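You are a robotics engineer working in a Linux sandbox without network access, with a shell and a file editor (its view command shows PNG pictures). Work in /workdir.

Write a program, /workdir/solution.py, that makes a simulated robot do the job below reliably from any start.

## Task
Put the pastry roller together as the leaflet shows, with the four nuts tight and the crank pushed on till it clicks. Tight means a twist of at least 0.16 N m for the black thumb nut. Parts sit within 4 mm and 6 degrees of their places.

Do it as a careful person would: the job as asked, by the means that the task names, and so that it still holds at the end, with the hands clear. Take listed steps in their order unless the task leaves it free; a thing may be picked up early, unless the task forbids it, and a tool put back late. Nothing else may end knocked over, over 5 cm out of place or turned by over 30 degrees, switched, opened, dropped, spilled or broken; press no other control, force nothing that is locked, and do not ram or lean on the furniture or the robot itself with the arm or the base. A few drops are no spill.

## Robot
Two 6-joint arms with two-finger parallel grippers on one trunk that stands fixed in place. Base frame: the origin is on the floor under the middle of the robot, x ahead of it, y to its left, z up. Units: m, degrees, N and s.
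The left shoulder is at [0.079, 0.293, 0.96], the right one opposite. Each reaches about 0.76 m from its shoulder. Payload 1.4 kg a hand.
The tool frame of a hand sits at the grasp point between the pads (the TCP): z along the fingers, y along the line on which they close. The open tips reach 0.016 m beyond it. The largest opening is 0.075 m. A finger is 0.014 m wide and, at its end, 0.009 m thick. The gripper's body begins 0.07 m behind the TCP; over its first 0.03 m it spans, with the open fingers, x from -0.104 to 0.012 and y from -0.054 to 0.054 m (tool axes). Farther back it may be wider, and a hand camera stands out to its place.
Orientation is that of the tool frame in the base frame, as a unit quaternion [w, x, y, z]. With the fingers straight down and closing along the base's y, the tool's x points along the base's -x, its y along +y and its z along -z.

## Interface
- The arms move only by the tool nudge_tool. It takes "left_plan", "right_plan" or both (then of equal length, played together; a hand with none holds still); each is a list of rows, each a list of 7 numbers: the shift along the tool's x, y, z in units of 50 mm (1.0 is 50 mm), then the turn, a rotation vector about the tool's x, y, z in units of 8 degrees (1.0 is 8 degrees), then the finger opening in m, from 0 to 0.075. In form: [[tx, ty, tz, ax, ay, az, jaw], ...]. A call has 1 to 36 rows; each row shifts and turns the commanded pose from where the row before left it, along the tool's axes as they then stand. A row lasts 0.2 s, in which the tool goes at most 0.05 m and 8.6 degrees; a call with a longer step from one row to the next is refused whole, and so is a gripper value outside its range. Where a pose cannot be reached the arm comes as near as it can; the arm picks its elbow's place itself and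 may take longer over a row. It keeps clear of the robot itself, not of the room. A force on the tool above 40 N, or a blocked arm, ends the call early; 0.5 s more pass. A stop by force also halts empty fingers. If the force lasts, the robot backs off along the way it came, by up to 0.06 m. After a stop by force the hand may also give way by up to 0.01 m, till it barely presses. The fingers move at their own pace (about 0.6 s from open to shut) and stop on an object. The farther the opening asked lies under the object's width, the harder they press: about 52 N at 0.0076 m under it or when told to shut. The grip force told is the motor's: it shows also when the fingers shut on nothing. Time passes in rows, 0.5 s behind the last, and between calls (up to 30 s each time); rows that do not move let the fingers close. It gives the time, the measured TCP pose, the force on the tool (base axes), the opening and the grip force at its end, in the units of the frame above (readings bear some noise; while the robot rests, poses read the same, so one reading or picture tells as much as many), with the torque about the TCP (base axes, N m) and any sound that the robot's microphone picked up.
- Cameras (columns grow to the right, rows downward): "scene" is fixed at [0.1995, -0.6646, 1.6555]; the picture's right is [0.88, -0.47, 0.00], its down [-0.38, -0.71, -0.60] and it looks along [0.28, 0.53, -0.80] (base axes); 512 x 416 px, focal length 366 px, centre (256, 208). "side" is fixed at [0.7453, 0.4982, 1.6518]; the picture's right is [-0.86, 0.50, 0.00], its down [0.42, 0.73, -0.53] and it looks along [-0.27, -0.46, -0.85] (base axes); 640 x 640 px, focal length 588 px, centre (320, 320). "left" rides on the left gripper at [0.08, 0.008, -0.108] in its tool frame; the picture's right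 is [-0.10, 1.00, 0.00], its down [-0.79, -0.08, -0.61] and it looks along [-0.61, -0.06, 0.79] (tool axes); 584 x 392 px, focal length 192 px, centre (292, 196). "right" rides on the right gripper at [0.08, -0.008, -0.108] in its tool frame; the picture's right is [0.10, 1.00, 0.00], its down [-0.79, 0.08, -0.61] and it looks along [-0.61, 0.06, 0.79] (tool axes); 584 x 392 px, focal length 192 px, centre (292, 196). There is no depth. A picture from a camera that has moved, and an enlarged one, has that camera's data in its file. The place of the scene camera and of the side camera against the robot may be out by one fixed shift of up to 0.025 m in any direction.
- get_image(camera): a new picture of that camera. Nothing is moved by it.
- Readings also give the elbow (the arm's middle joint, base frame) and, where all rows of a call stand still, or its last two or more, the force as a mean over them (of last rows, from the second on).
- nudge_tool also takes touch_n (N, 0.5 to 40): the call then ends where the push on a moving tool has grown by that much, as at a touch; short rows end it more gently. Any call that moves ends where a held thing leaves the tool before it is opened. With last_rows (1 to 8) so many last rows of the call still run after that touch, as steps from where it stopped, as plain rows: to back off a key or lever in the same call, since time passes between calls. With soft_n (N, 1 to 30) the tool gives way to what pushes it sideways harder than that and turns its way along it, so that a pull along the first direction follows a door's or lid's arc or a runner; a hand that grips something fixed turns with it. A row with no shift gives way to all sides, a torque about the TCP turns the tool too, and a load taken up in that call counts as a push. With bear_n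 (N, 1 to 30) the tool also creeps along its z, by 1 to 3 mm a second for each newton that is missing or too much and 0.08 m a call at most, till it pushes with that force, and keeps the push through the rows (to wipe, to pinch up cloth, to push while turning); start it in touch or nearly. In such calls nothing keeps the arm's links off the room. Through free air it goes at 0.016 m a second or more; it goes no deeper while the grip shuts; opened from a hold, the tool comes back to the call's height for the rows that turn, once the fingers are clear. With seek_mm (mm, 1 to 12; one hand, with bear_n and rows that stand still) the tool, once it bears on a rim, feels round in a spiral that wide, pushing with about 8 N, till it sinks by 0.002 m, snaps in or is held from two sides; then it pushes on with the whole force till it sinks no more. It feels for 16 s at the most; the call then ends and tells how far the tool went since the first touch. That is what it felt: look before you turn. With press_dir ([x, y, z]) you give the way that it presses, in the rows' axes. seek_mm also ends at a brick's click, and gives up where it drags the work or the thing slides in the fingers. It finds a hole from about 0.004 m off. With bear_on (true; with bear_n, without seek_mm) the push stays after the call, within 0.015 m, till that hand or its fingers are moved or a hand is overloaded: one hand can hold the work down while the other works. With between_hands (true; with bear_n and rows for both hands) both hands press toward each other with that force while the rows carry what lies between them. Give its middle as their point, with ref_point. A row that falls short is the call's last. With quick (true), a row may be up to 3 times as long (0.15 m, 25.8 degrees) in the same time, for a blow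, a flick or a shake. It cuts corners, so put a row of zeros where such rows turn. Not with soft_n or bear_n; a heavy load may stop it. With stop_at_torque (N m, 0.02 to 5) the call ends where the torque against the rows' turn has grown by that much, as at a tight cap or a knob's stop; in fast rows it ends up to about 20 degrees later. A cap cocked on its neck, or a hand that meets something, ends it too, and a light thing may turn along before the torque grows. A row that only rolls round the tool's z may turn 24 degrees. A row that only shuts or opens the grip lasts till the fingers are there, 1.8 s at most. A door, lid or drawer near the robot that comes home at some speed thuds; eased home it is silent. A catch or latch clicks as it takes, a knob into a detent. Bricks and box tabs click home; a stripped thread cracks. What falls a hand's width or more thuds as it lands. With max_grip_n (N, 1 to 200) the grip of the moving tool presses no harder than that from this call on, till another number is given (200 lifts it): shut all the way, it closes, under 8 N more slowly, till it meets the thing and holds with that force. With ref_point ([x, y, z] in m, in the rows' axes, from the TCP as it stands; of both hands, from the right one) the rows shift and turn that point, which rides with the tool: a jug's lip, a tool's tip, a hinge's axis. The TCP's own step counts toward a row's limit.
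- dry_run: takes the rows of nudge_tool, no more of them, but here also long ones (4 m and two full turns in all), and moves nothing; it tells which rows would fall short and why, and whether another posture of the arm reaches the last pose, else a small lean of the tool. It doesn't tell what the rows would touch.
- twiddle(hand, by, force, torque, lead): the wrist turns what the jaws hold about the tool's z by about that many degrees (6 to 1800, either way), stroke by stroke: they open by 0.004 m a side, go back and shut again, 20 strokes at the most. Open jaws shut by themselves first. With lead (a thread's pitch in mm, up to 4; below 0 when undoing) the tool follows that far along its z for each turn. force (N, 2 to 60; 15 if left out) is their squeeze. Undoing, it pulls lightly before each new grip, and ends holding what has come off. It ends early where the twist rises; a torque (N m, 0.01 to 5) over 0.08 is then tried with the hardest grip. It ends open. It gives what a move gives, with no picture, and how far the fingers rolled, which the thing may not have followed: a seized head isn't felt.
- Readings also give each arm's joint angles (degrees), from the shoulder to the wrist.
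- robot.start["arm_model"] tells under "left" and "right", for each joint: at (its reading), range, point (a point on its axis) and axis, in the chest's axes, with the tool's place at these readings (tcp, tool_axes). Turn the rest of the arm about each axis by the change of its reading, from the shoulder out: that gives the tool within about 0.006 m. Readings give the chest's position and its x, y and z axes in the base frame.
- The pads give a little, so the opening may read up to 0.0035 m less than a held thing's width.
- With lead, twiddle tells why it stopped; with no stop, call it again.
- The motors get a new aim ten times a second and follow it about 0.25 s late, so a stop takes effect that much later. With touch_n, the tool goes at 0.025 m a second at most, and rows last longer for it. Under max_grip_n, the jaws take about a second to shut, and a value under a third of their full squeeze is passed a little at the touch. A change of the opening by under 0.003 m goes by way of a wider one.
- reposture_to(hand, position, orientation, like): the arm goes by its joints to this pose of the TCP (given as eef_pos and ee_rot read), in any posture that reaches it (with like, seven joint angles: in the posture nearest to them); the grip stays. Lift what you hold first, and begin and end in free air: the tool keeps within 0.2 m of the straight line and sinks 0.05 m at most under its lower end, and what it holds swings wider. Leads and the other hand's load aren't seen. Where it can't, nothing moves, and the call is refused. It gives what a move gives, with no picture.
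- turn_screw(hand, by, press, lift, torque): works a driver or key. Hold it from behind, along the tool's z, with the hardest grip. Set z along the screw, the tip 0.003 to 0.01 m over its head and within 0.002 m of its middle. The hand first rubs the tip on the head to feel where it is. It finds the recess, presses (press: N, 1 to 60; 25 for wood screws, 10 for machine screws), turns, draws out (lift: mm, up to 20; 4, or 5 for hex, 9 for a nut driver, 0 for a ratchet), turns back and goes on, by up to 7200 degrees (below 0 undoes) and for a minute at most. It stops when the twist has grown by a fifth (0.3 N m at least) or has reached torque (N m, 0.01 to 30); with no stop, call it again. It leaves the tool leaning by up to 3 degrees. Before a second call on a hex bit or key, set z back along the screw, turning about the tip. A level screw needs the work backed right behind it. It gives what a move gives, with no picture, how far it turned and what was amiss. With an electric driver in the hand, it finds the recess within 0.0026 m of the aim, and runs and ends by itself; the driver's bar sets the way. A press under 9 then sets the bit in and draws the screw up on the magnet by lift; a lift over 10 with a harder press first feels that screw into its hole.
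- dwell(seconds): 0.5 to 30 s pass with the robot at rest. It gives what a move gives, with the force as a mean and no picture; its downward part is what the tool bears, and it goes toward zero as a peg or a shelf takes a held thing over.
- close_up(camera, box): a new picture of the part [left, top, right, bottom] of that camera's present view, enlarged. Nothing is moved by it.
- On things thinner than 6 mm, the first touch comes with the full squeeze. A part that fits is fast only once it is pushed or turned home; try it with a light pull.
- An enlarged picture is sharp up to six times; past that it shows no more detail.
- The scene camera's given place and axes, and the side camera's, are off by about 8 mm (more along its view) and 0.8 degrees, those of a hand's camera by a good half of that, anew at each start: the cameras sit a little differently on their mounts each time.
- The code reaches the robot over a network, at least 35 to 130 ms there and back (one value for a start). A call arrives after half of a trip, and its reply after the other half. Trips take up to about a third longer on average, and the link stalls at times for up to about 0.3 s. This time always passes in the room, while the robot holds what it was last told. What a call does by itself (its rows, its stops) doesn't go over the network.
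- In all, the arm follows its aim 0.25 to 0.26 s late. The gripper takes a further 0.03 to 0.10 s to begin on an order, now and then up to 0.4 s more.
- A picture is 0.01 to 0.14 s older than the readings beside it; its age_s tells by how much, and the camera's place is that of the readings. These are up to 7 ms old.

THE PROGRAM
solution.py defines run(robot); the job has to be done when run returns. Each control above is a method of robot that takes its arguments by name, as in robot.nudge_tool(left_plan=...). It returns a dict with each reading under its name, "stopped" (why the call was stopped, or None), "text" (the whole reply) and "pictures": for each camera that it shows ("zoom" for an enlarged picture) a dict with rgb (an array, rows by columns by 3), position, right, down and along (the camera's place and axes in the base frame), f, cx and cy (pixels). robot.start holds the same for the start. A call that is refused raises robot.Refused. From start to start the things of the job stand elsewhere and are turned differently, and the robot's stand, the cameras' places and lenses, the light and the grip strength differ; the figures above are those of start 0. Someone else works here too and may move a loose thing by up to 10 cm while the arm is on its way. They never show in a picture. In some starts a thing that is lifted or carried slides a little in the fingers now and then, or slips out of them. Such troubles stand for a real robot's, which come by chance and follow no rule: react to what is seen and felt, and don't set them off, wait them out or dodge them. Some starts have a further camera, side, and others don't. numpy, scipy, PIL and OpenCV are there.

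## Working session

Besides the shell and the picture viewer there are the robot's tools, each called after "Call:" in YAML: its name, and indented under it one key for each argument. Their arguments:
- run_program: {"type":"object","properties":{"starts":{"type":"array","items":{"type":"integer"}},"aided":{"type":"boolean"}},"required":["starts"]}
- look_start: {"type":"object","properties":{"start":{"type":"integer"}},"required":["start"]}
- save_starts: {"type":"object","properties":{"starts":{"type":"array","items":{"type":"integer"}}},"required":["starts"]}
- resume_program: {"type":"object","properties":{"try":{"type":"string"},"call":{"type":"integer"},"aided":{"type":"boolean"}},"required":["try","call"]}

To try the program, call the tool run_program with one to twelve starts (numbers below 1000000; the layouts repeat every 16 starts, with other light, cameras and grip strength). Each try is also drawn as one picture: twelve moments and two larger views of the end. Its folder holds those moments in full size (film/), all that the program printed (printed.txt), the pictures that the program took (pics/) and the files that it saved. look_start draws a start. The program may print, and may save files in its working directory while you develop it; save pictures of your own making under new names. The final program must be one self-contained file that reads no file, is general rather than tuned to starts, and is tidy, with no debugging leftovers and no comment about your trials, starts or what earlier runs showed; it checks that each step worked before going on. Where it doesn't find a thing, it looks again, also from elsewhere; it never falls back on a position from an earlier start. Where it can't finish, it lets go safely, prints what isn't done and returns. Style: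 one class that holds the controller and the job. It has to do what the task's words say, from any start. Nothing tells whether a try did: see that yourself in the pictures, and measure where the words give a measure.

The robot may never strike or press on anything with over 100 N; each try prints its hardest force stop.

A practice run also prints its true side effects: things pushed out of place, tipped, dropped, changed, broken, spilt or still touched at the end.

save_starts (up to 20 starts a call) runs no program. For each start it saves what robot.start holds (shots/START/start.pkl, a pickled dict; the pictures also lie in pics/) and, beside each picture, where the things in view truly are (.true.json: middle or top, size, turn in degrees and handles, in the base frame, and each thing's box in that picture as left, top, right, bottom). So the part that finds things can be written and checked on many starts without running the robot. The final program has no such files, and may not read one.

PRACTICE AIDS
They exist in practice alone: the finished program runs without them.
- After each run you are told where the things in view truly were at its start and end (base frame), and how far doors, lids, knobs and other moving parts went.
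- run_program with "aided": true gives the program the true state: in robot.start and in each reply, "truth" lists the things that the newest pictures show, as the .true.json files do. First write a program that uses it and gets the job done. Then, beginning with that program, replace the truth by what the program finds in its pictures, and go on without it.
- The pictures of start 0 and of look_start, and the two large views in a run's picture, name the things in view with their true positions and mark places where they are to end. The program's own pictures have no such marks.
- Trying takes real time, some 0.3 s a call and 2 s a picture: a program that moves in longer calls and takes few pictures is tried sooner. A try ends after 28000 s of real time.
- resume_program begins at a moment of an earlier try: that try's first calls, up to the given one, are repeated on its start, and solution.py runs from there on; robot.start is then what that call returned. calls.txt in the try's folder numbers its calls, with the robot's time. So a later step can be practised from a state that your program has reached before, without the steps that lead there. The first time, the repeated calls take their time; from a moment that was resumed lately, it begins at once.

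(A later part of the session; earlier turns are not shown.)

```bash
cd /workdir; cat runs/003*/printed.txt
```

```text
start t=0.00 [0.2868, -0.1713, 0.9947] [0.002, 0.001, 1.0, 0.004] [0.5, -0.1, -0.4] [25.2, 5.7, 0.0, 95.2, 78.7, 89.7, 25.3] None ['scene', 'right', 'left', 'side']
t: 0.8
left_eef_pos: [0.2914, 0.4161, 0.9607]
left_ee_rot: [-0.002, 0.0, 1.0, 0.003]
left_contact_force: [0.4, 0.5, -0.3]
left_mean force: [0.02, -0.1, 0.19]
left_torque: [0.02, 0.0, 0.0]
left_finger_gap: 0.0749
left_grasp_force: 0.1
left_joint angles: [-22.6, 6.1, 0.0, 102.6, 71.4, 90.5, -22.5]
left_elbow: [0.1051, 0.3168, 1.2247]
right_eef_pos: [0.2869, -0.1713, 0.9947]
right_ee_rot: [0.002, 0.001, 1.0, 0.004]
right_contact_force: [-0.3, 0.8, -0.5]
right_mean force: [-0.26, 0.17, -0.29]
right_torque: [0.02, -0.02, 0.0]
right_finger_gap: 0.0751
right_grasp_force: 0.0
right_joint angles: [25.2, 5.7, 0.0, 95.2, 78.7, 89.6, 25.3]
right_elbow: [0.101, -0.28, 1.2242]
right joints allow a turn about the tool's z of: [90.0, -150.0]
chest position: [-0.0001, -0.0, 0.9601]
chest axes: [[1.0, 0.0, 0.0], [0.0, 1.0, 0.0], [0.0, 0.0, 1.0]]
{'stopped': None, 't': 0.8, 'left_eef_pos': [0.2914, 0.4161, 0.9607], 'left_ee_rot': [-0.002, 0.0, 1.0, 0.003], 'left_contact_force': [0.4, 0.5, -0.3], 'left_mean force': [0.02, -0.1, 0.19], 'left_torque': [0.02, 0.0, 0.0], 'left_finger_gap': 0.0749, 'left_grasp_force': 0.1, 'left_joint angles': [-22.6, 6.1, 0.0, 102.6, 71.4, 90.5, -22.5], 'left_elbow': [0.1051, 0.3168, 1.2247], 'right_eef_pos': [0.2869, -0.1713, 0.9947], 'right_ee_rot': [0.002, 0.001, 1.0, 0.004], 'right_contact_force': [-0.3, 0.8, -0.5], 'right_mean force': [-0.26, 0.17, -0.29], 'right_torque': [0.02, -0.02, 0.0], 'right_finger_gap': 0.0751, 'right_grasp_force': 0.0, 'right_joint angles': [25.2, 5.7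, 0.0, 95.2, 78.7, 89.6, 25.3], 'right_elbow': [0.101, -0.28, 1.2242], "right joints allow a turn about the tool's z of": [90.0, -150.0], 'chest position': [-0.0001, -0.0, 0.9601], 'chest axes': [[1.0, 0.0, 0.0], [0.0, 1.0, 0.0], [0.0, 0.0, 1.0]]}
zero t=1.50 [0.2869, -0.1713, 0.9947] [0.002, 0.001, 1.0, 0.004] [0.5, -0.1, 0.7] [25.2, 5.7, 0.0, 95.2, 78.7, 89.6, 25.3] None []
zero t=2.30 [0.2869, -0.1713, 0.9947] [0.002, 0.001, 1.0, 0.004] [-0.8, -0.5, -0.3] [25.2, 5.7, 0.0, 95.2, 78.7, 89.6, 25.3] None []
zero t=3.10 [0.2869, -0.1713, 0.9947] [0.002, 0.001, 1.0, 0.004] [0.1, -1.0, -0.2] [25.2, 5.7, 0.0, 95.2, 78.7, 89.6, 25.3] None []
x-50 t=3.80 [0.3367, -0.1701, 0.996] [0.005, 0.001, 1.0, 0.005] [-2.8, -0.9, -0.1] [21.9, 15.7, 0.0, 82.8, 80.6, 89.7, 22.0] None []
zero t=4.60 [0.3372, -0.1701, 0.9957] [0.006, 0.002, 1.0, 0.005] [-0.9, -0.5, -1.5] [21.8, 15.8, 0.0, 82.8, 80.5, 89.7, 22.0] None []
dwell t=6.10 [0.3376, -0.1701, 0.9957] [0.006, 0.002, 1.0, 0.005] [-1.8, -0.6, -1.0] [21.8, 15.8, 0.0, 82.8, 80.5, 89.7, 22.0] None []
x+50 t=6.90 [0.2917, -0.1702, 0.993] [0.0, 0.0, 1.0, 0.003] [1.4, -0.3, 0.2] [25.1, 6.9, 0.0, 94.3, 78.6, 89.7, 25.1] None []
zero t=7.70 [0.2913, -0.1703, 0.9929] [-0.001, 0.0, 1.0, 0.003] [0.7, 1.1, 0.9] [25.0, 6.9, 0.0, 94.3, 78.7, 89.6, 25.0] None []
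ax0 2mm t=8.40 [0.2877, -0.1704, 0.9926] [-0.002, 0.0, 1.0, 0.003] [0.8, 0.8, 1.1] [25.3, 6.4, 0.0, 95.0, 78.7, 89.6, 25.3] None []
ax0 2mm t=9.20 [0.285, -0.1713, 0.993] [-0.002, 0.0, 1.0, 0.003] [1.1, 0.2, 0.0] [25.3, 5.7, 0.0, 95.7, 78.6, 89.6, 25.4] None []
ax0 2mm t=9.90 [0.2829, -0.1714, 0.9932] [-0.002, 0.0, 1.0, 0.003] [1.6, 0.7, 1.2] [25.5, 5.3, 0.0, 96.1, 78.7, 89.6, 25.5] None []
ax0 2mm t=10.70 [0.2803, -0.1715, 0.9934] [-0.002, 0.0, 1.0, 0.003] [1.3, 0.6, 0.2] [25.7, 4.8, 0.0, 96.6, 78.7, 89.6, 25.7] None []
ax0 2mm t=11.40 [0.2786, -0.1715, 0.9934] [-0.002, 0.0, 1.0, 0.003] [1.5, 0.6, -0.1] [25.9, 4.5, 0.0, 97.0, 78.7, 89.6, 25.9] None []
ax0 2mm t=12.20 [0.276, -0.1715, 0.9941] [-0.002, 0.0, 1.0, 0.003] [0.9, 0.6, 0.7] [26.1, 3.9, 0.0, 97.4, 78.7, 89.6, 26.1] None []
ax0 -2mm t=13.00 [0.2763, -0.1717, 0.9938] [-0.001, 0.0, 1.0, 0.003] [-0.2, 0.6, 1.0] [26.0, 3.9, 0.0, 97.5, 78.6, 89.6, 26.1] None []
ax0 -2mm t=13.70 [0.2767, -0.1723, 0.9936] [-0.002, 0.002, 1.0, 0.003] [-1.7, -0.3, -1.1] [25.9, 3.9, 0.0, 97.4, 78.6, 89.6, 26.0] None []
ax0 -2mm t=14.50 [0.2783, -0.1719, 0.9939] [0.0, 0.002, 1.0, 0.004] [-0.7, -0.2, -0.9] [25.8, 4.1, 0.0, 97.2, 78.5, 89.6, 26.0] None []
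ax0 -2mm t=15.20 [0.2795, -0.1715, 0.994] [0.001, 0.002, 1.0, 0.004] [-1.7, -0.5, -1.4] [25.8, 4.4, 0.0, 96.8, 78.5, 89.6, 26.0] None []
ax0 -2mm t=16.00 [0.2825, -0.1711, 0.9948] [0.003, 0.001, 1.0, 0.004] [-1.7, -0.8, -1.3] [25.6, 4.8, 0.0, 96.2, 78.6, 89.6, 25.7] None []
ax0 -2mm t=16.80 [0.2847, -0.1707, 0.9947] [0.002, 0.002, 1.0, 0.004] [-1.4, -0.2, -0.4] [25.5, 5.3, 0.0, 95.7, 78.6, 89.6, 25.6] None []
ax1 2mm t=17.50 [0.285, -0.1699, 0.9944] [0.002, 0.001, 1.0, 0.004] [-0.8, -0.8, -0.7] [25.6, 5.4, 0.0, 95.6, 78.6, 89.6, 25.7] None []
ax1 2mm t=18.30 [0.2854, -0.1688, 0.9946] [0.002, 0.0, 1.0, 0.004] [-1.9, -0.5, -0.5] [25.8, 5.6, 0.0, 95.4, 78.6, 89.6, 25.8] None []
ax1 2mm t=19.10 [0.2857, -0.1671, 0.9957] [0.004, 0.0, 1.0, 0.005] [-0.2, -0.2, -0.8] [26.0, 5.7, 0.0, 95.0, 78.7, 89.6, 26.0] None []
ax1 2mm t=19.80 [0.2864, -0.1646, 0.9953] [0.004, 0.0, 1.0, 0.005] [-0.9, 0.1, -0.4] [26.4, 6.1, 0.0, 94.7, 78.7, 89.6, 26.4] None []
ax1 2mm t=20.60 [0.287, -0.163, 0.9953] [0.004, -0.001, 1.0, 0.005] [-1.8, -1.2, 0.0] [26.6, 6.3, 0.0, 94.4, 78.7, 89.6, 26.6] None []
ax1 2mm t=21.30 [0.2863, -0.1609, 0.9947] [0.003, 0.0, 1.0, 0.005] [-1.5, -1.9, 0.2] [27.1, 6.4, 0.0, 94.4, 78.6, 89.6, 27.0] None []
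ax1 -2mm t=22.10 [0.2864, -0.1617, 0.9949] [0.003, 0.001, 1.0, 0.005] [-2.0, -0.6, -0.9] [26.9, 6.4, 0.0, 94.4, 78.6, 89.6, 27.0] None []
ax1 -2mm t=22.90 [0.2867, -0.1622, 0.9949] [0.003, 0.001, 1.0, 0.005] [0.5, 0.4, -0.5] [26.7, 6.4, 0.0, 94.4, 78.6, 89.6, 26.9] None []
ax1 -2mm t=23.60 [0.2869, -0.1631, 0.9948] [0.003, 0.001, 1.0, 0.005] [0.5, 0.4, -0.2] [26.6, 6.4, 0.0, 94.4, 78.6, 89.6, 26.7] None []
ax1 -2mm t=24.40 [0.2879, -0.1655, 0.9947] [0.003, 0.001, 1.0, 0.004] [-0.3, 0.7, 0.9] [26.1, 6.4, 0.0, 94.5, 78.6, 89.6, 26.2] None []
ax1 -2mm t=25.10 [0.2878, -0.1675, 0.9937] [0.001, 0.001, 1.0, 0.004] [0.8, 1.5, 0.4] [25.8, 6.4, 0.0, 94.8, 78.6, 89.6, 25.9] None []
ax1 -2mm t=25.90 [0.2879, -0.169, 0.9934] [0.0, 0.002, 1.0, 0.004] [1.9, 1.4, 0.6] [25.5, 6.3, 0.0, 94.9, 78.6, 89.6, 25.7] None []
ax2 2mm t=26.70 [0.2868, -0.1702, 0.9925] [-0.001, 0.002, 1.0, 0.003] [0.3, 0.4, 1.1] [25.3, 6.1, 0.0, 95.3, 78.5, 89.6, 25.5] None []
ax2 2mm t=27.40 [0.2868, -0.1704, 0.9913] [-0.001, 0.002, 1.0, 0.003] [0.5, 1.4, 1.8] [25.3, 6.1, 0.0, 95.6, 78.2, 89.6, 25.5] None []
ax2 2mm t=28.20 [0.2868, -0.1706, 0.9887] [-0.002, 0.002, 1.0, 0.003] [2.6, 0.6, 1.3] [25.3, 6.1, 0.0, 96.2, 77.8, 89.6, 25.5] None []
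ax2 2mm t=28.90 [0.2862, -0.1707, 0.9871] [-0.002, 0.002, 1.0, 0.002] [1.1, 0.6, 0.1] [25.3, 6.1, 0.0, 96.6, 77.5, 89.6, 25.5] None []
ax2 2mm t=29.70 [0.2863, -0.1707, 0.9843] [-0.002, 0.002, 1.0, 0.003] [0.3, 0.2, 0.5] [25.3, 6.1, 0.0, 97.3, 76.8, 89.6, 25.5] None []
ax2 2mm t=30.50 [0.2866, -0.1705, 0.9823] [-0.002, 0.002, 1.0, 0.003] [1.5, 1.6, 0.0] [25.3, 6.1, 0.0, 97.7, 76.3, 89.6, 25.5] None []
ax2 -2mm t=31.20 [0.2864, -0.1707, 0.9824] [-0.002, 0.002, 1.0, 0.003] [0.4, 0.1, -1.6] [25.3, 6.1, 0.0, 97.7, 76.3, 89.6, 25.5] None []
ax2 -2mm t=32.00 [0.2862, -0.1709, 0.9829] [-0.002, 0.002, 1.0, 0.002] [0.6, 0.1, -0.8] [25.3, 6.1, 0.0, 97.6, 76.6, 89.6, 25.5] None []
ax2 -2mm t=32.70 [0.2863, -0.1709, 0.9844] [-0.002, 0.002, 1.0, 0.002] [-1.3, 0.5, -0.7] [25.3, 6.1, 0.0, 97.2, 76.9, 89.6, 25.5] None []
ax2 -2mm t=33.50 [0.2862, -0.1709, 0.9861] [-0.002, 0.002, 1.0, 0.002] [-0.9, -0.7, -1.4] [25.3, 6.1, 0.0, 96.8, 77.3, 89.6, 25.5] None []
ax2 -2mm t=34.30 [0.2862, -0.1709, 0.9885] [-0.002, 0.002, 1.0, 0.002] [0.1, 0.2, -1.7] [25.3, 6.1, 0.0, 96.3, 77.8, 89.6, 25.5] None []
ax2 -2mm t=35.00 [0.286, -0.1712, 0.9909] [-0.002, 0.002, 1.0, 0.002] [-1.1, 0.5, -1.4] [25.3, 6.1, 0.0, 95.8, 78.4, 89.6, 25.5] None []
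ax3 1deg t=35.90 [0.2863, -0.1707, 0.9926] [-0.001, 0.0, 1.0, -0.001] [1.2, -0.7, -0.1] [25.6, 6.1, 0.0, 95.3, 78.7, 90.0, 25.5] None []
ax3 1deg t=36.70 [0.2862, -0.1724, 0.9944] [0.003, 0.001, 1.0, -0.012] [-1.4, -0.2, -0.6] [26.1, 6.1, 0.0, 94.8, 79.4, 91.4, 26.1] None []
ax3 1deg t=37.50 [0.2859, -0.1717, 0.9942] [0.003, -0.001, 1.0, -0.019] [-0.6, -1.5, -1.3] [26.6, 6.5, 0.0, 94.4, 79.8, 92.1, 26.6] None []
ax3 1deg t=38.30 [0.2862, -0.1723, 0.995] [0.003, -0.001, 1.0, -0.025] [-0.9, -1.0, -0.2] [26.8, 6.8, 0.0, 93.9, 80.3, 92.8, 26.7] None []
ax3 -1deg t=39.00 [0.2861, -0.1721, 0.9951] [0.001, 0.0, 1.0, -0.023] [-1.6, -0.1, -0.4] [26.7, 6.8, 0.0, 93.9, 80.3, 92.4, 26.7] None []
ax3 -1deg t=39.80 [0.2868, -0.1707, 0.9953] [0.002, 0.001, 1.0, -0.017] [1.2, -0.1, 0.9] [26.5, 6.8, 0.0, 94.0, 80.0, 91.8, 26.6] None []
ax3 -1deg t=40.50 [0.2863, -0.171, 0.9937] [-0.002, 0.001, 1.0, -0.01] [0.6, 1.4, 1.5] [26.0, 6.6, 0.0, 94.5, 79.5, 91.0, 26.1] None []
ax3 -1deg t=41.30 [0.2863, -0.1712, 0.9938] [-0.002, 0.002, 1.0, -0.002] [1.3, 1.1, 0.2] [25.5, 6.2, 0.0, 95.0, 79.1, 90.1, 25.7] None []
ax4 1deg t=42.10 [0.2853, -0.1718, 0.9936] [-0.006, 0.003, 1.0, 0.0] [-0.7, 0.1, -0.9] [25.3, 6.2, 0.0, 95.0, 79.4, 89.7, 25.6] None []
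ax4 1deg t=42.80 [0.2857, -0.1714, 0.9954] [-0.012, -0.002, 1.0, 0.003] [-2.0, -1.0, -1.1] [25.1, 6.9, 0.0, 94.0, 80.2, 89.2, 24.9] None []
ax4 1deg t=43.60 [0.2859, -0.1718, 0.9953] [-0.02, -0.001, 1.0, 0.002] [-0.9, -0.6, -0.7] [24.8, 7.6, 0.0, 93.4, 80.9, 88.8, 24.7] None []
ax4 1deg t=44.30 [0.2855, -0.1718, 0.9947] [-0.031, -0.001, 1.0, 0.004] [-2.4, -0.9, -1.5] [24.4, 8.4, 0.0, 92.9, 81.6, 88.1, 24.3] None []
ax4 -1deg t=45.10 [0.2866, -0.171, 0.9945] [-0.026, -0.001, 1.0, 0.005] [1.1, 0.4, -0.1] [24.5, 8.4, 0.0, 92.9, 81.2, 88.2, 24.4] None []
ax4 -1deg t=45.90 [0.287, -0.1712, 0.9932] [-0.022, -0.002, 1.0, 0.003] [2.5, 0.3, 0.9] [24.7, 8.1, 0.0, 93.4, 80.7, 88.6, 24.5] None []
ax4 -1deg t=46.60 [0.2875, -0.1719, 0.9938] [-0.011, -0.002, 1.0, 0.003] [0.4, 1.2, 0.9] [24.8, 7.1, 0.0, 94.2, 79.8, 89.1, 24.6] None []
ax4 -1deg t=47.40 [0.2865, -0.1716, 0.9932] [-0.004, -0.001, 1.0, 0.003] [1.0, 0.2, 1.0] [25.1, 6.2, 0.0, 95.1, 79.0, 89.5, 25.0] None []
ax5 1deg t=48.10 [0.2867, -0.1714, 0.9934] [-0.003, 0.005, 1.0, 0.004] [1.4, 0.7, 1.1] [25.1, 6.1, 0.0, 95.2, 78.9, 89.5, 25.7] None []
ax5 1deg t=48.90 [0.2867, -0.1712, 0.9936] [-0.002, 0.017, 1.0, 0.002] [-0.8, 0.2, 0.4] [25.0, 5.9, 0.0, 95.3, 78.8, 89.7, 26.9] None []
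ax5 1deg t=49.70 [0.2873, -0.1712, 0.9938] [-0.002, 0.022, 1.0, 0.003] [0.4, 0.2, -0.1] [24.8, 5.9, 0.0, 95.3, 78.8, 89.5, 27.3] None []
ax5 1deg t=50.40 [0.2876, -0.1708, 0.9937] [-0.002, 0.032, 0.999, 0.003] [0.3, 0.3, 0.4] [24.8, 5.9, 0.0, 95.3, 78.8, 89.6, 28.4] None []
ax5 -1deg t=51.20 [0.2873, -0.171, 0.9938] [-0.002, 0.027, 1.0, 0.004] [-0.7, -0.1, -0.3] [24.8, 5.9, 0.0, 95.3, 78.8, 89.5, 27.9] None []
ax5 -1deg t=51.90 [0.2876, -0.1722, 0.9936] [-0.001, 0.022, 1.0, 0.003] [0.8, 0.4, 1.3] [24.7, 5.9, 0.0, 95.3, 78.8, 89.7, 27.3] None []
ax5 -1deg t=52.70 [0.2868, -0.1715, 0.9936] [-0.001, 0.013, 1.0, 0.003] [-0.7, -0.6, -0.5] [25.0, 5.9, 0.0, 95.3, 78.8, 89.7, 26.4] None []
ax5 -1deg t=53.50 [0.2868, -0.1724, 0.9937] [-0.001, 0.003, 1.0, 0.003] [0.8, 0.0, -1.0] [25.0, 5.9, 0.0, 95.3, 78.8, 89.7, 25.4] None []
41.48155188560486
{'stopped': None, 'text': 'right hand would fall short: row 1, 2 (row 1: joint 4 at its end (1 is at the shoulder); short by 0.03 m and 0.0 degrees; no clear posture reaches the last pose from here)', 'right hand would fall short': 'row 1, 2 (row 1: joint 4 at its end (1 is at the shoulder); short by 0.03 m and 0.0 degrees; no clear posture reaches the last pose from here)', 'pictures': {}}
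{'stopped': None, 'text': 'right hand would fall short: row 2 (row 2: joint 6 at its end (1 is at the shoulder); short by 0.001 m and 63.0 degrees; no clear posture reaches the last pose from here)', 'right hand would fall short': 'row 2 (row 2: joint 6 at its end (1 is at the shoulder); short by 0.001 m and 63.0 degrees; no clear posture reaches the last pose from here)', 'pictures': {}}
taken ['stopped', 'text', 'taken', 'pictures'] 1.1936581134796143
['Refused', 'start']
```

```bash
cd /workdir; mkdir -p dev; cat > dev/kin0.py <<'EOF'
import pickle, numpy as np
for i in range(0,16,3):
    s=pickle.load(open(f'shots/{i}/start.pkl','rb'))
    for h in ('left','right'):
        m=s['arm_model'][h]; P=np.array(m['point']); A=np.array(m['axis']); q=np.array(m['at'])
        R=np.array(m['tool_axes']).T; t=np.array(m['tcp'])
        # wrist centre
        a,b=A[5],A[6]; x=np.linalg.lstsq(np.c_[a,-b],P[6]-P[5],rcond=None)[0]; W=P[5]+x[0]*a
        rad=(P[1]-P[0])*[1,1,0]; rad/=np.linalg.norm(rad)
        ang=lambda v:np.degrees(np.arctan2(v@rad,v[2]))
        print(h,q,'L',np.round([np.linalg.norm((P[1]-P[0])[:2]),np.linalg.norm(P[3]-P[1]),np.linalg.norm(P[4]-P[3]),np.linalg.norm(W-P[4])],4),'tcp',np.round(R.T@(t-W),4),'a6',np.round(R.T@A[6],3),
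          'ang',np.round([np.degrees(np.arctan2(rad[1],rad[0])),ang(P[3]-P[1])-q[1],ang(P[4]-P[3])-q[1]-q[3],(ang(W-P[4])-q[1]-q[3]-q[4]+180)%360-180],2), P[0])
EOF
python3 dev/kin0.py; python3 -c "
import mujoco; print(mujoco.__version__)"
```

```text
left [19.61 18.37  0.   86.61 74.71 89.63 19.68] L [0.02   0.264  0.2522 0.074 ] tcp [0.044  0.     0.1663] a6 [-0.  0. -1.] ang [-1.962e+01  1.000e-02 -1.378e+01 -1.000e-02] [ 0.06    0.3    -0.0409]
right [-30.48   5.53   0.   102.86  71.75  90.73 -30.35] L [0.0199 0.264  0.2522 0.0739] tcp [0.044  0.     0.1664] a6 [-0.  0.  1.] ang [-3.042e+01  1.000e-02 -1.375e+01 -5.000e-02] [ 0.06   -0.3    -0.0409]
left [-22.62   6.05   0.   102.61  71.41  90.46 -22.55] L [0.02   0.264  0.2522 0.0739] tcp [0.044  0.     0.1664] a6 [ 0. -0. -1.] ang [ 22.6    0.   -13.75   0.05] [ 0.06    0.3    -0.0409]
right [25.22  5.72  0.   95.18 78.72 89.65 25.28] L [0.02   0.264  0.2522 0.0741] tcp [ 0.044  -0.      0.1663] a6 [0. 0. 1.] ang [ 2.516e+01  1.000e-02 -1.376e+01 -3.000e-02] [ 0.06   -0.3    -0.0409]
left [-29.47   5.85   0.   102.47  71.57  90.36 -29.4 ] L [0.02   0.264  0.2522 0.0741] tcp [0.044  0.     0.1663] a6 [ 0. -0. -1.] ang [ 2.939e+01  2.000e-02 -1.377e+01  5.000e-02] [ 0.06    0.3    -0.0409]
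right [26.68  8.72  0.   86.29 84.73 89.66 26.77] L [0.02   0.2639 0.2523 0.074 ] tcp [ 0.044  -0.      0.1663] a6 [0. 0. 1.] ang [ 2.669e+01 -1.000e-02 -1.377e+01  4.000e-02] [ 0.06   -0.3    -0.0409]
left [46.71 22.03  0.   81.49 76.16 90.32 46.5 ] L [0.02   0.264  0.2522 0.074 ] tcp [0.044  0.     0.1663] a6 [ 0. -0. -1.] ang [-4.682e+01  1.000e-02 -1.377e+01 -2.000e-02] [ 0.06    0.3    -0.0409]
right [  5.24  -0.87   0.   109.06  71.63  90.35   5.38] L [0.02   0.264  0.2523 0.074 ] tcp [4.400e-02 1.000e-04 1.663e-01] a6 [0. 0. 1.] ang [  5.45  -0.   -13.76   0.05] [ 0.06   -0.3    -0.0409]
left [33.82 20.19  0.   83.98 75.27 89.55 33.69] L [0.02   0.264  0.2522 0.074 ] tcp [0.0441 0.     0.1663] a6 [-0. -0. -1.] ang [-3.401e+01 -0.000e+00 -1.376e+01 -1.000e-02] [ 0.06    0.3    -0.0409]
right [31.02 15.47  0.   90.61 74.06 89.66 30.75] L [0.02   0.264  0.2522 0.074 ] tcp [ 0.0439 -0.      0.1663] a6 [ 0. -0.  1.] ang [ 3.106e+01  1.000e-02 -1.378e+01 -1.000e-02] [ 0.06   -0.3    -0.0409]
left [-28.59   5.77   0.   102.47  71.93  90.68 -28.45] L [0.02   0.264  0.2522 0.074 ] tcp [0.044  0.     0.1663] a6 [-0. -0. -1.] ang [ 2.836e+01  1.000e-02 -1.374e+01  1.000e-02] [ 0.06    0.3    -0.0409]
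right [14.54 11.01  0.   96.04 72.65 90.07 14.59] L [0.02   0.264  0.2522 0.074 ] tcp [0.044  0.     0.1663] a6 [ 0. -0.  1.] ang [ 14.45   0.   -13.78  -0.03] [ 0.06   -0.3    -0.0409]
3.10.0
```

```bash
cd /workdir; cat > dev/lib0.py <<'EOF'
import numpy as np, cv2, time, pickle
from scipy.spatial.transform import Rotation as Rot
D=np.radians
def rx(a): c,s=np.cos(D(a)),np.sin(D(a)); return np.array([[1,0,0],[0,c,-s],[0,s,c]])
def ry(a): c,s=np.cos(D(a)),np.sin(D(a)); return np.array([[c,0,s],[0,1,0],[-s,0,c]])
def rz(a): c,s=np.cos(D(a)),np.sin(D(a)); return np.array([[c,-s,0],[s,c,0],[0,0,1]])
def pose(R,p):
    T=np.eye(4); T[:3,:3]=R; T[:3,3]=p; return T
def inv(T): return pose(T[:3,:3].T,-T[:3,:3].T@T[:3,3])
def rotvec(R): return Rot.from_matrix(R).as_rotvec()
SH={'left':np.array([.06,.3,.96]),'right':np.array([.06,-.3,.96])}
TCP=np.array([.044,0,.1663])
def fk(h,q):
    Z=rz(q[0]); p=SH[h]+Z@(np.array([.02,0,0])+ry(q[1])[:,2]*.264+ry(q[1]+q[2]-13.76)[:,2]*.2522+ry(q[1]+q[2]+q[3])[:,2]*.074)
    R=Z@ry(q[1]+q[2]+q[3])@rx(q[4])@rz(q[5])
    return pose(R,p+R@TCP)
def ik(h,T,margin=1.0):
    R=T[:3,:3]; W=T[:3,3]-R@TCP-SH[h]
    az=np.degrees(np.arctan2(W[1],W[0])); M=rz(az).T@R
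    q5=np.degrees(np.arcsin(-M[1,2])); p=np.degrees(np.arctan2(M[0,2],M[2,2]))%360
    q6=np.degrees(np.arctan2(M[1,0],M[1,1]))
    u=np.hypot(W[0],W[1])-.02-.074*np.sin(D(p)); v=W[2]-.074*np.cos(D(p))
    c=(u*u+v*v-.264**2-.2522**2)/(2*.264*.2522)
    if abs(c)>.995: return None
    e=np.arccos(c); q2=np.degrees(np.arctan2(u,v)-np.arctan2(.2522*np.sin(e),.264+.2522*np.cos(e))); q3=np.degrees(e)+13.76
    q=np.array([az,q2,q3,p-q2-q3,q5,q6])
    if abs(q[3])>88-margin or abs(q6)>118-margin or q2>118-margin or q3>175-margin or abs(q5)>88-margin: return None
    return q
def down(p,yaw=0,pitch=0,roll=0):
    return pose(rz(yaw)@ry(180-pitch)@rx(roll),p)
def campose(p): return pose(np.c_[p['right'],p['down'],p['along']],p['position'])
def proj(p,X):
    c=(np.asarray(X)-p['position'])@np.c_[p['right'],p['down'],p['along']]
    return c[...,:2]/c[...,2:]*p['f']+[p['cx'],p['cy']]
class Dev:
    def __init__(s,robot):
        s.r=robot; s.last=robot.start; s.cmd={h:s.meas(h) for h in SH}; s.jaw={h:s.last[h+'_finger_gap'] if s.last[h+'_grasp_force']<3 else 0 for h in SH}; s.log=[]; s.n=0
        s.jaw={h:min(.075,j) for h,j in s.jaw.items()}
    def meas(s,h):
        w,x,y,z=s.last[h+'_ee_rot']; return pose(Rot.from_quat([x,y,z,w]).as_matrix(),s.last[h+'_eef_pos'])
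    def q(s,h):
        a=s.last[h+'_joint angles']; m=1 if h=='right' else -1
        return np.array([m*a[0],a[1],a[3],a[4],m*(a[5]-90),m*a[6]])
    def rows(s,h,path,jaw):
        out=[]; T=s.cmd[h]
        for U in path:
            d=inv(T)@U; out.append([*map(float,d[:3,3]/.05),*map(float,np.degrees(rotvec(d[:3,:3]))/8),float(jaw)]); T=U
        return out
    def play(s,h,path,jaw=None,**kw):
        if jaw is not None: s.jaw[h]=jaw
        for i in range(0,len(path),36):
            part=path[i:i+36]
            s.last=s.r.nudge_tool(**{h+'_plan':s.rows(h,part,s.jaw[h])},**kw); s.cmd[h]=part[-1]
            if s.last['stopped']:
                print('STOP',s.last['stopped']); s.cmd[h]=s.meas(h); break
        return s.last
    def line(s,h,T,step=.045,turn=8,**kw):
        A=s.cmd[h]; w=rotvec(A[:3,:3].T@T[:3,:3]); n=max(1,int(np.ceil(max(np.linalg.norm(T[:3,3]-A[:3,3])/step,np.degrees(np.linalg.norm(w))/turn))))
        return s.play(h,[pose(A[:3,:3]@Rot.from_rotvec(w*k/n).as_matrix(),A[:3,3]+(T[:3,3]-A[:3,3])*k/n) for k in range(1,n+1)],**kw)
    def joint(s,h,T,**kw):
        q0=ik(h,s.cmd[h],-5); q1=ik(h,T)
        if q1 is None: print('unreachable',T[:3,3]); return None
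        for n in range(1,200):
            path=[fk(h,q0+(q1-q0)*k/n) for k in range(n+1)]
            ds=[inv(a)@b for a,b in zip(path,path[1:])]
            if max(np.linalg.norm(d[:3,3]) for d in ds)<.048 and max(np.degrees(np.linalg.norm(rotvec(d[:3,:3]))) for d in ds)<8.4: break
        return s.play(h,path[1:],**kw)
    def pic(s,cam,box=None,tag=''):
        r=s.r.get_image(camera=cam) if box is None else s.r.close_up(camera=cam,box=[float(b) for b in box])
        p=dict(list(r['pictures'].values())[0]); p.update(cam=cam,tag=tag,last={k:v for k,v in s.last.items() if k not in('pictures','text','truth','arm_model')},cmd={h:T.copy() for h,T in s.cmd.items()},box=box,truth=r.get('truth'))
        s.log.append(p); return p
    def save(s): pickle.dump(s.log,open('log.pkl','wb'))
    def show(s,h,tag=''):
        e=inv(s.cmd[h])@s.meas(h)
        print(tag,'t=%.1f'%s.last['t'],'pos',s.last[h+'_eef_pos'],'lag mm',np.round((s.meas(h)[:3,3]-s.cmd[h][:3,3])*1e3,1),'deg',np.round(np.degrees(rotvec(e[:3,:3])),1),'F',s.last[h+'_contact_force'],'gap',s.last[h+'_finger_gap'],s.last[h+'_grasp_force'],s.last['stopped'] or '')
EOF
cat > dev/e1.py <<'EOF'
def run(robot):
    d=Dev(robot); t0=time.time(); print('begin',time.strftime('%H:%M:%S'))
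    tr={t['name']:t for t in robot.start['truth']}; b=np.array(tr['pastry roller base']['centre']); b[2]=.755
    rng=np.random.default_rng(1)
    for h in ('right','left'):
        o='left' if h=='right' else 'right'
        d.joint(o,fk(o,[60*(1 if o=='left' else -1),0,95,80,0,0]))
        n=0
        for tries in range(20000):
            if n>=(14 if h=='right' else 8): break
            T=down(b+[rng.uniform(-.2,.12),rng.uniform(-.2,.2),rng.uniform(.17,.25)],rng.uniform(-120,120),rng.uniform(-35,35),rng.uniform(-25,25))
            q=ik(h,T,3)
            if q is None or T[0,3]<.2: continue
            c=T[:3,3]+T[:3,:3]@[.08,0,-.108]; v=T[:3,:3].T@(b-c)
            C=np.array([[0,1,0],[-.79,0,-.61],[-.61,0,.79]])@v
            uv=C[:2]/C[2]*192+[292,196]
            if not(200<uv[0]<384 and 80<uv[1]<130): continue
            q0=ik(h,d.cmd[h],-5)
            if min(fk(h,q0+(q-q0)*k)[2,3] for k in np.linspace(0,1,20))<.92: continue
            d.joint(h,T); d.show(h,'pose'); n+=1
            p=d.pic(h,tag='full'); u=proj(p,b)
            x0=np.clip(u[0]-146,0,292); y0=np.clip(u[1]-98,0,196)
            d.pic(h,[x0,y0,x0+292,y0+196],tag='zoom')
    d.save(); print('end',time.strftime('%H:%M:%S'),time.time()-t0)
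EOF
cat dev/lib0.py dev/e1.py > solution.py
```

```text
(no output)
```

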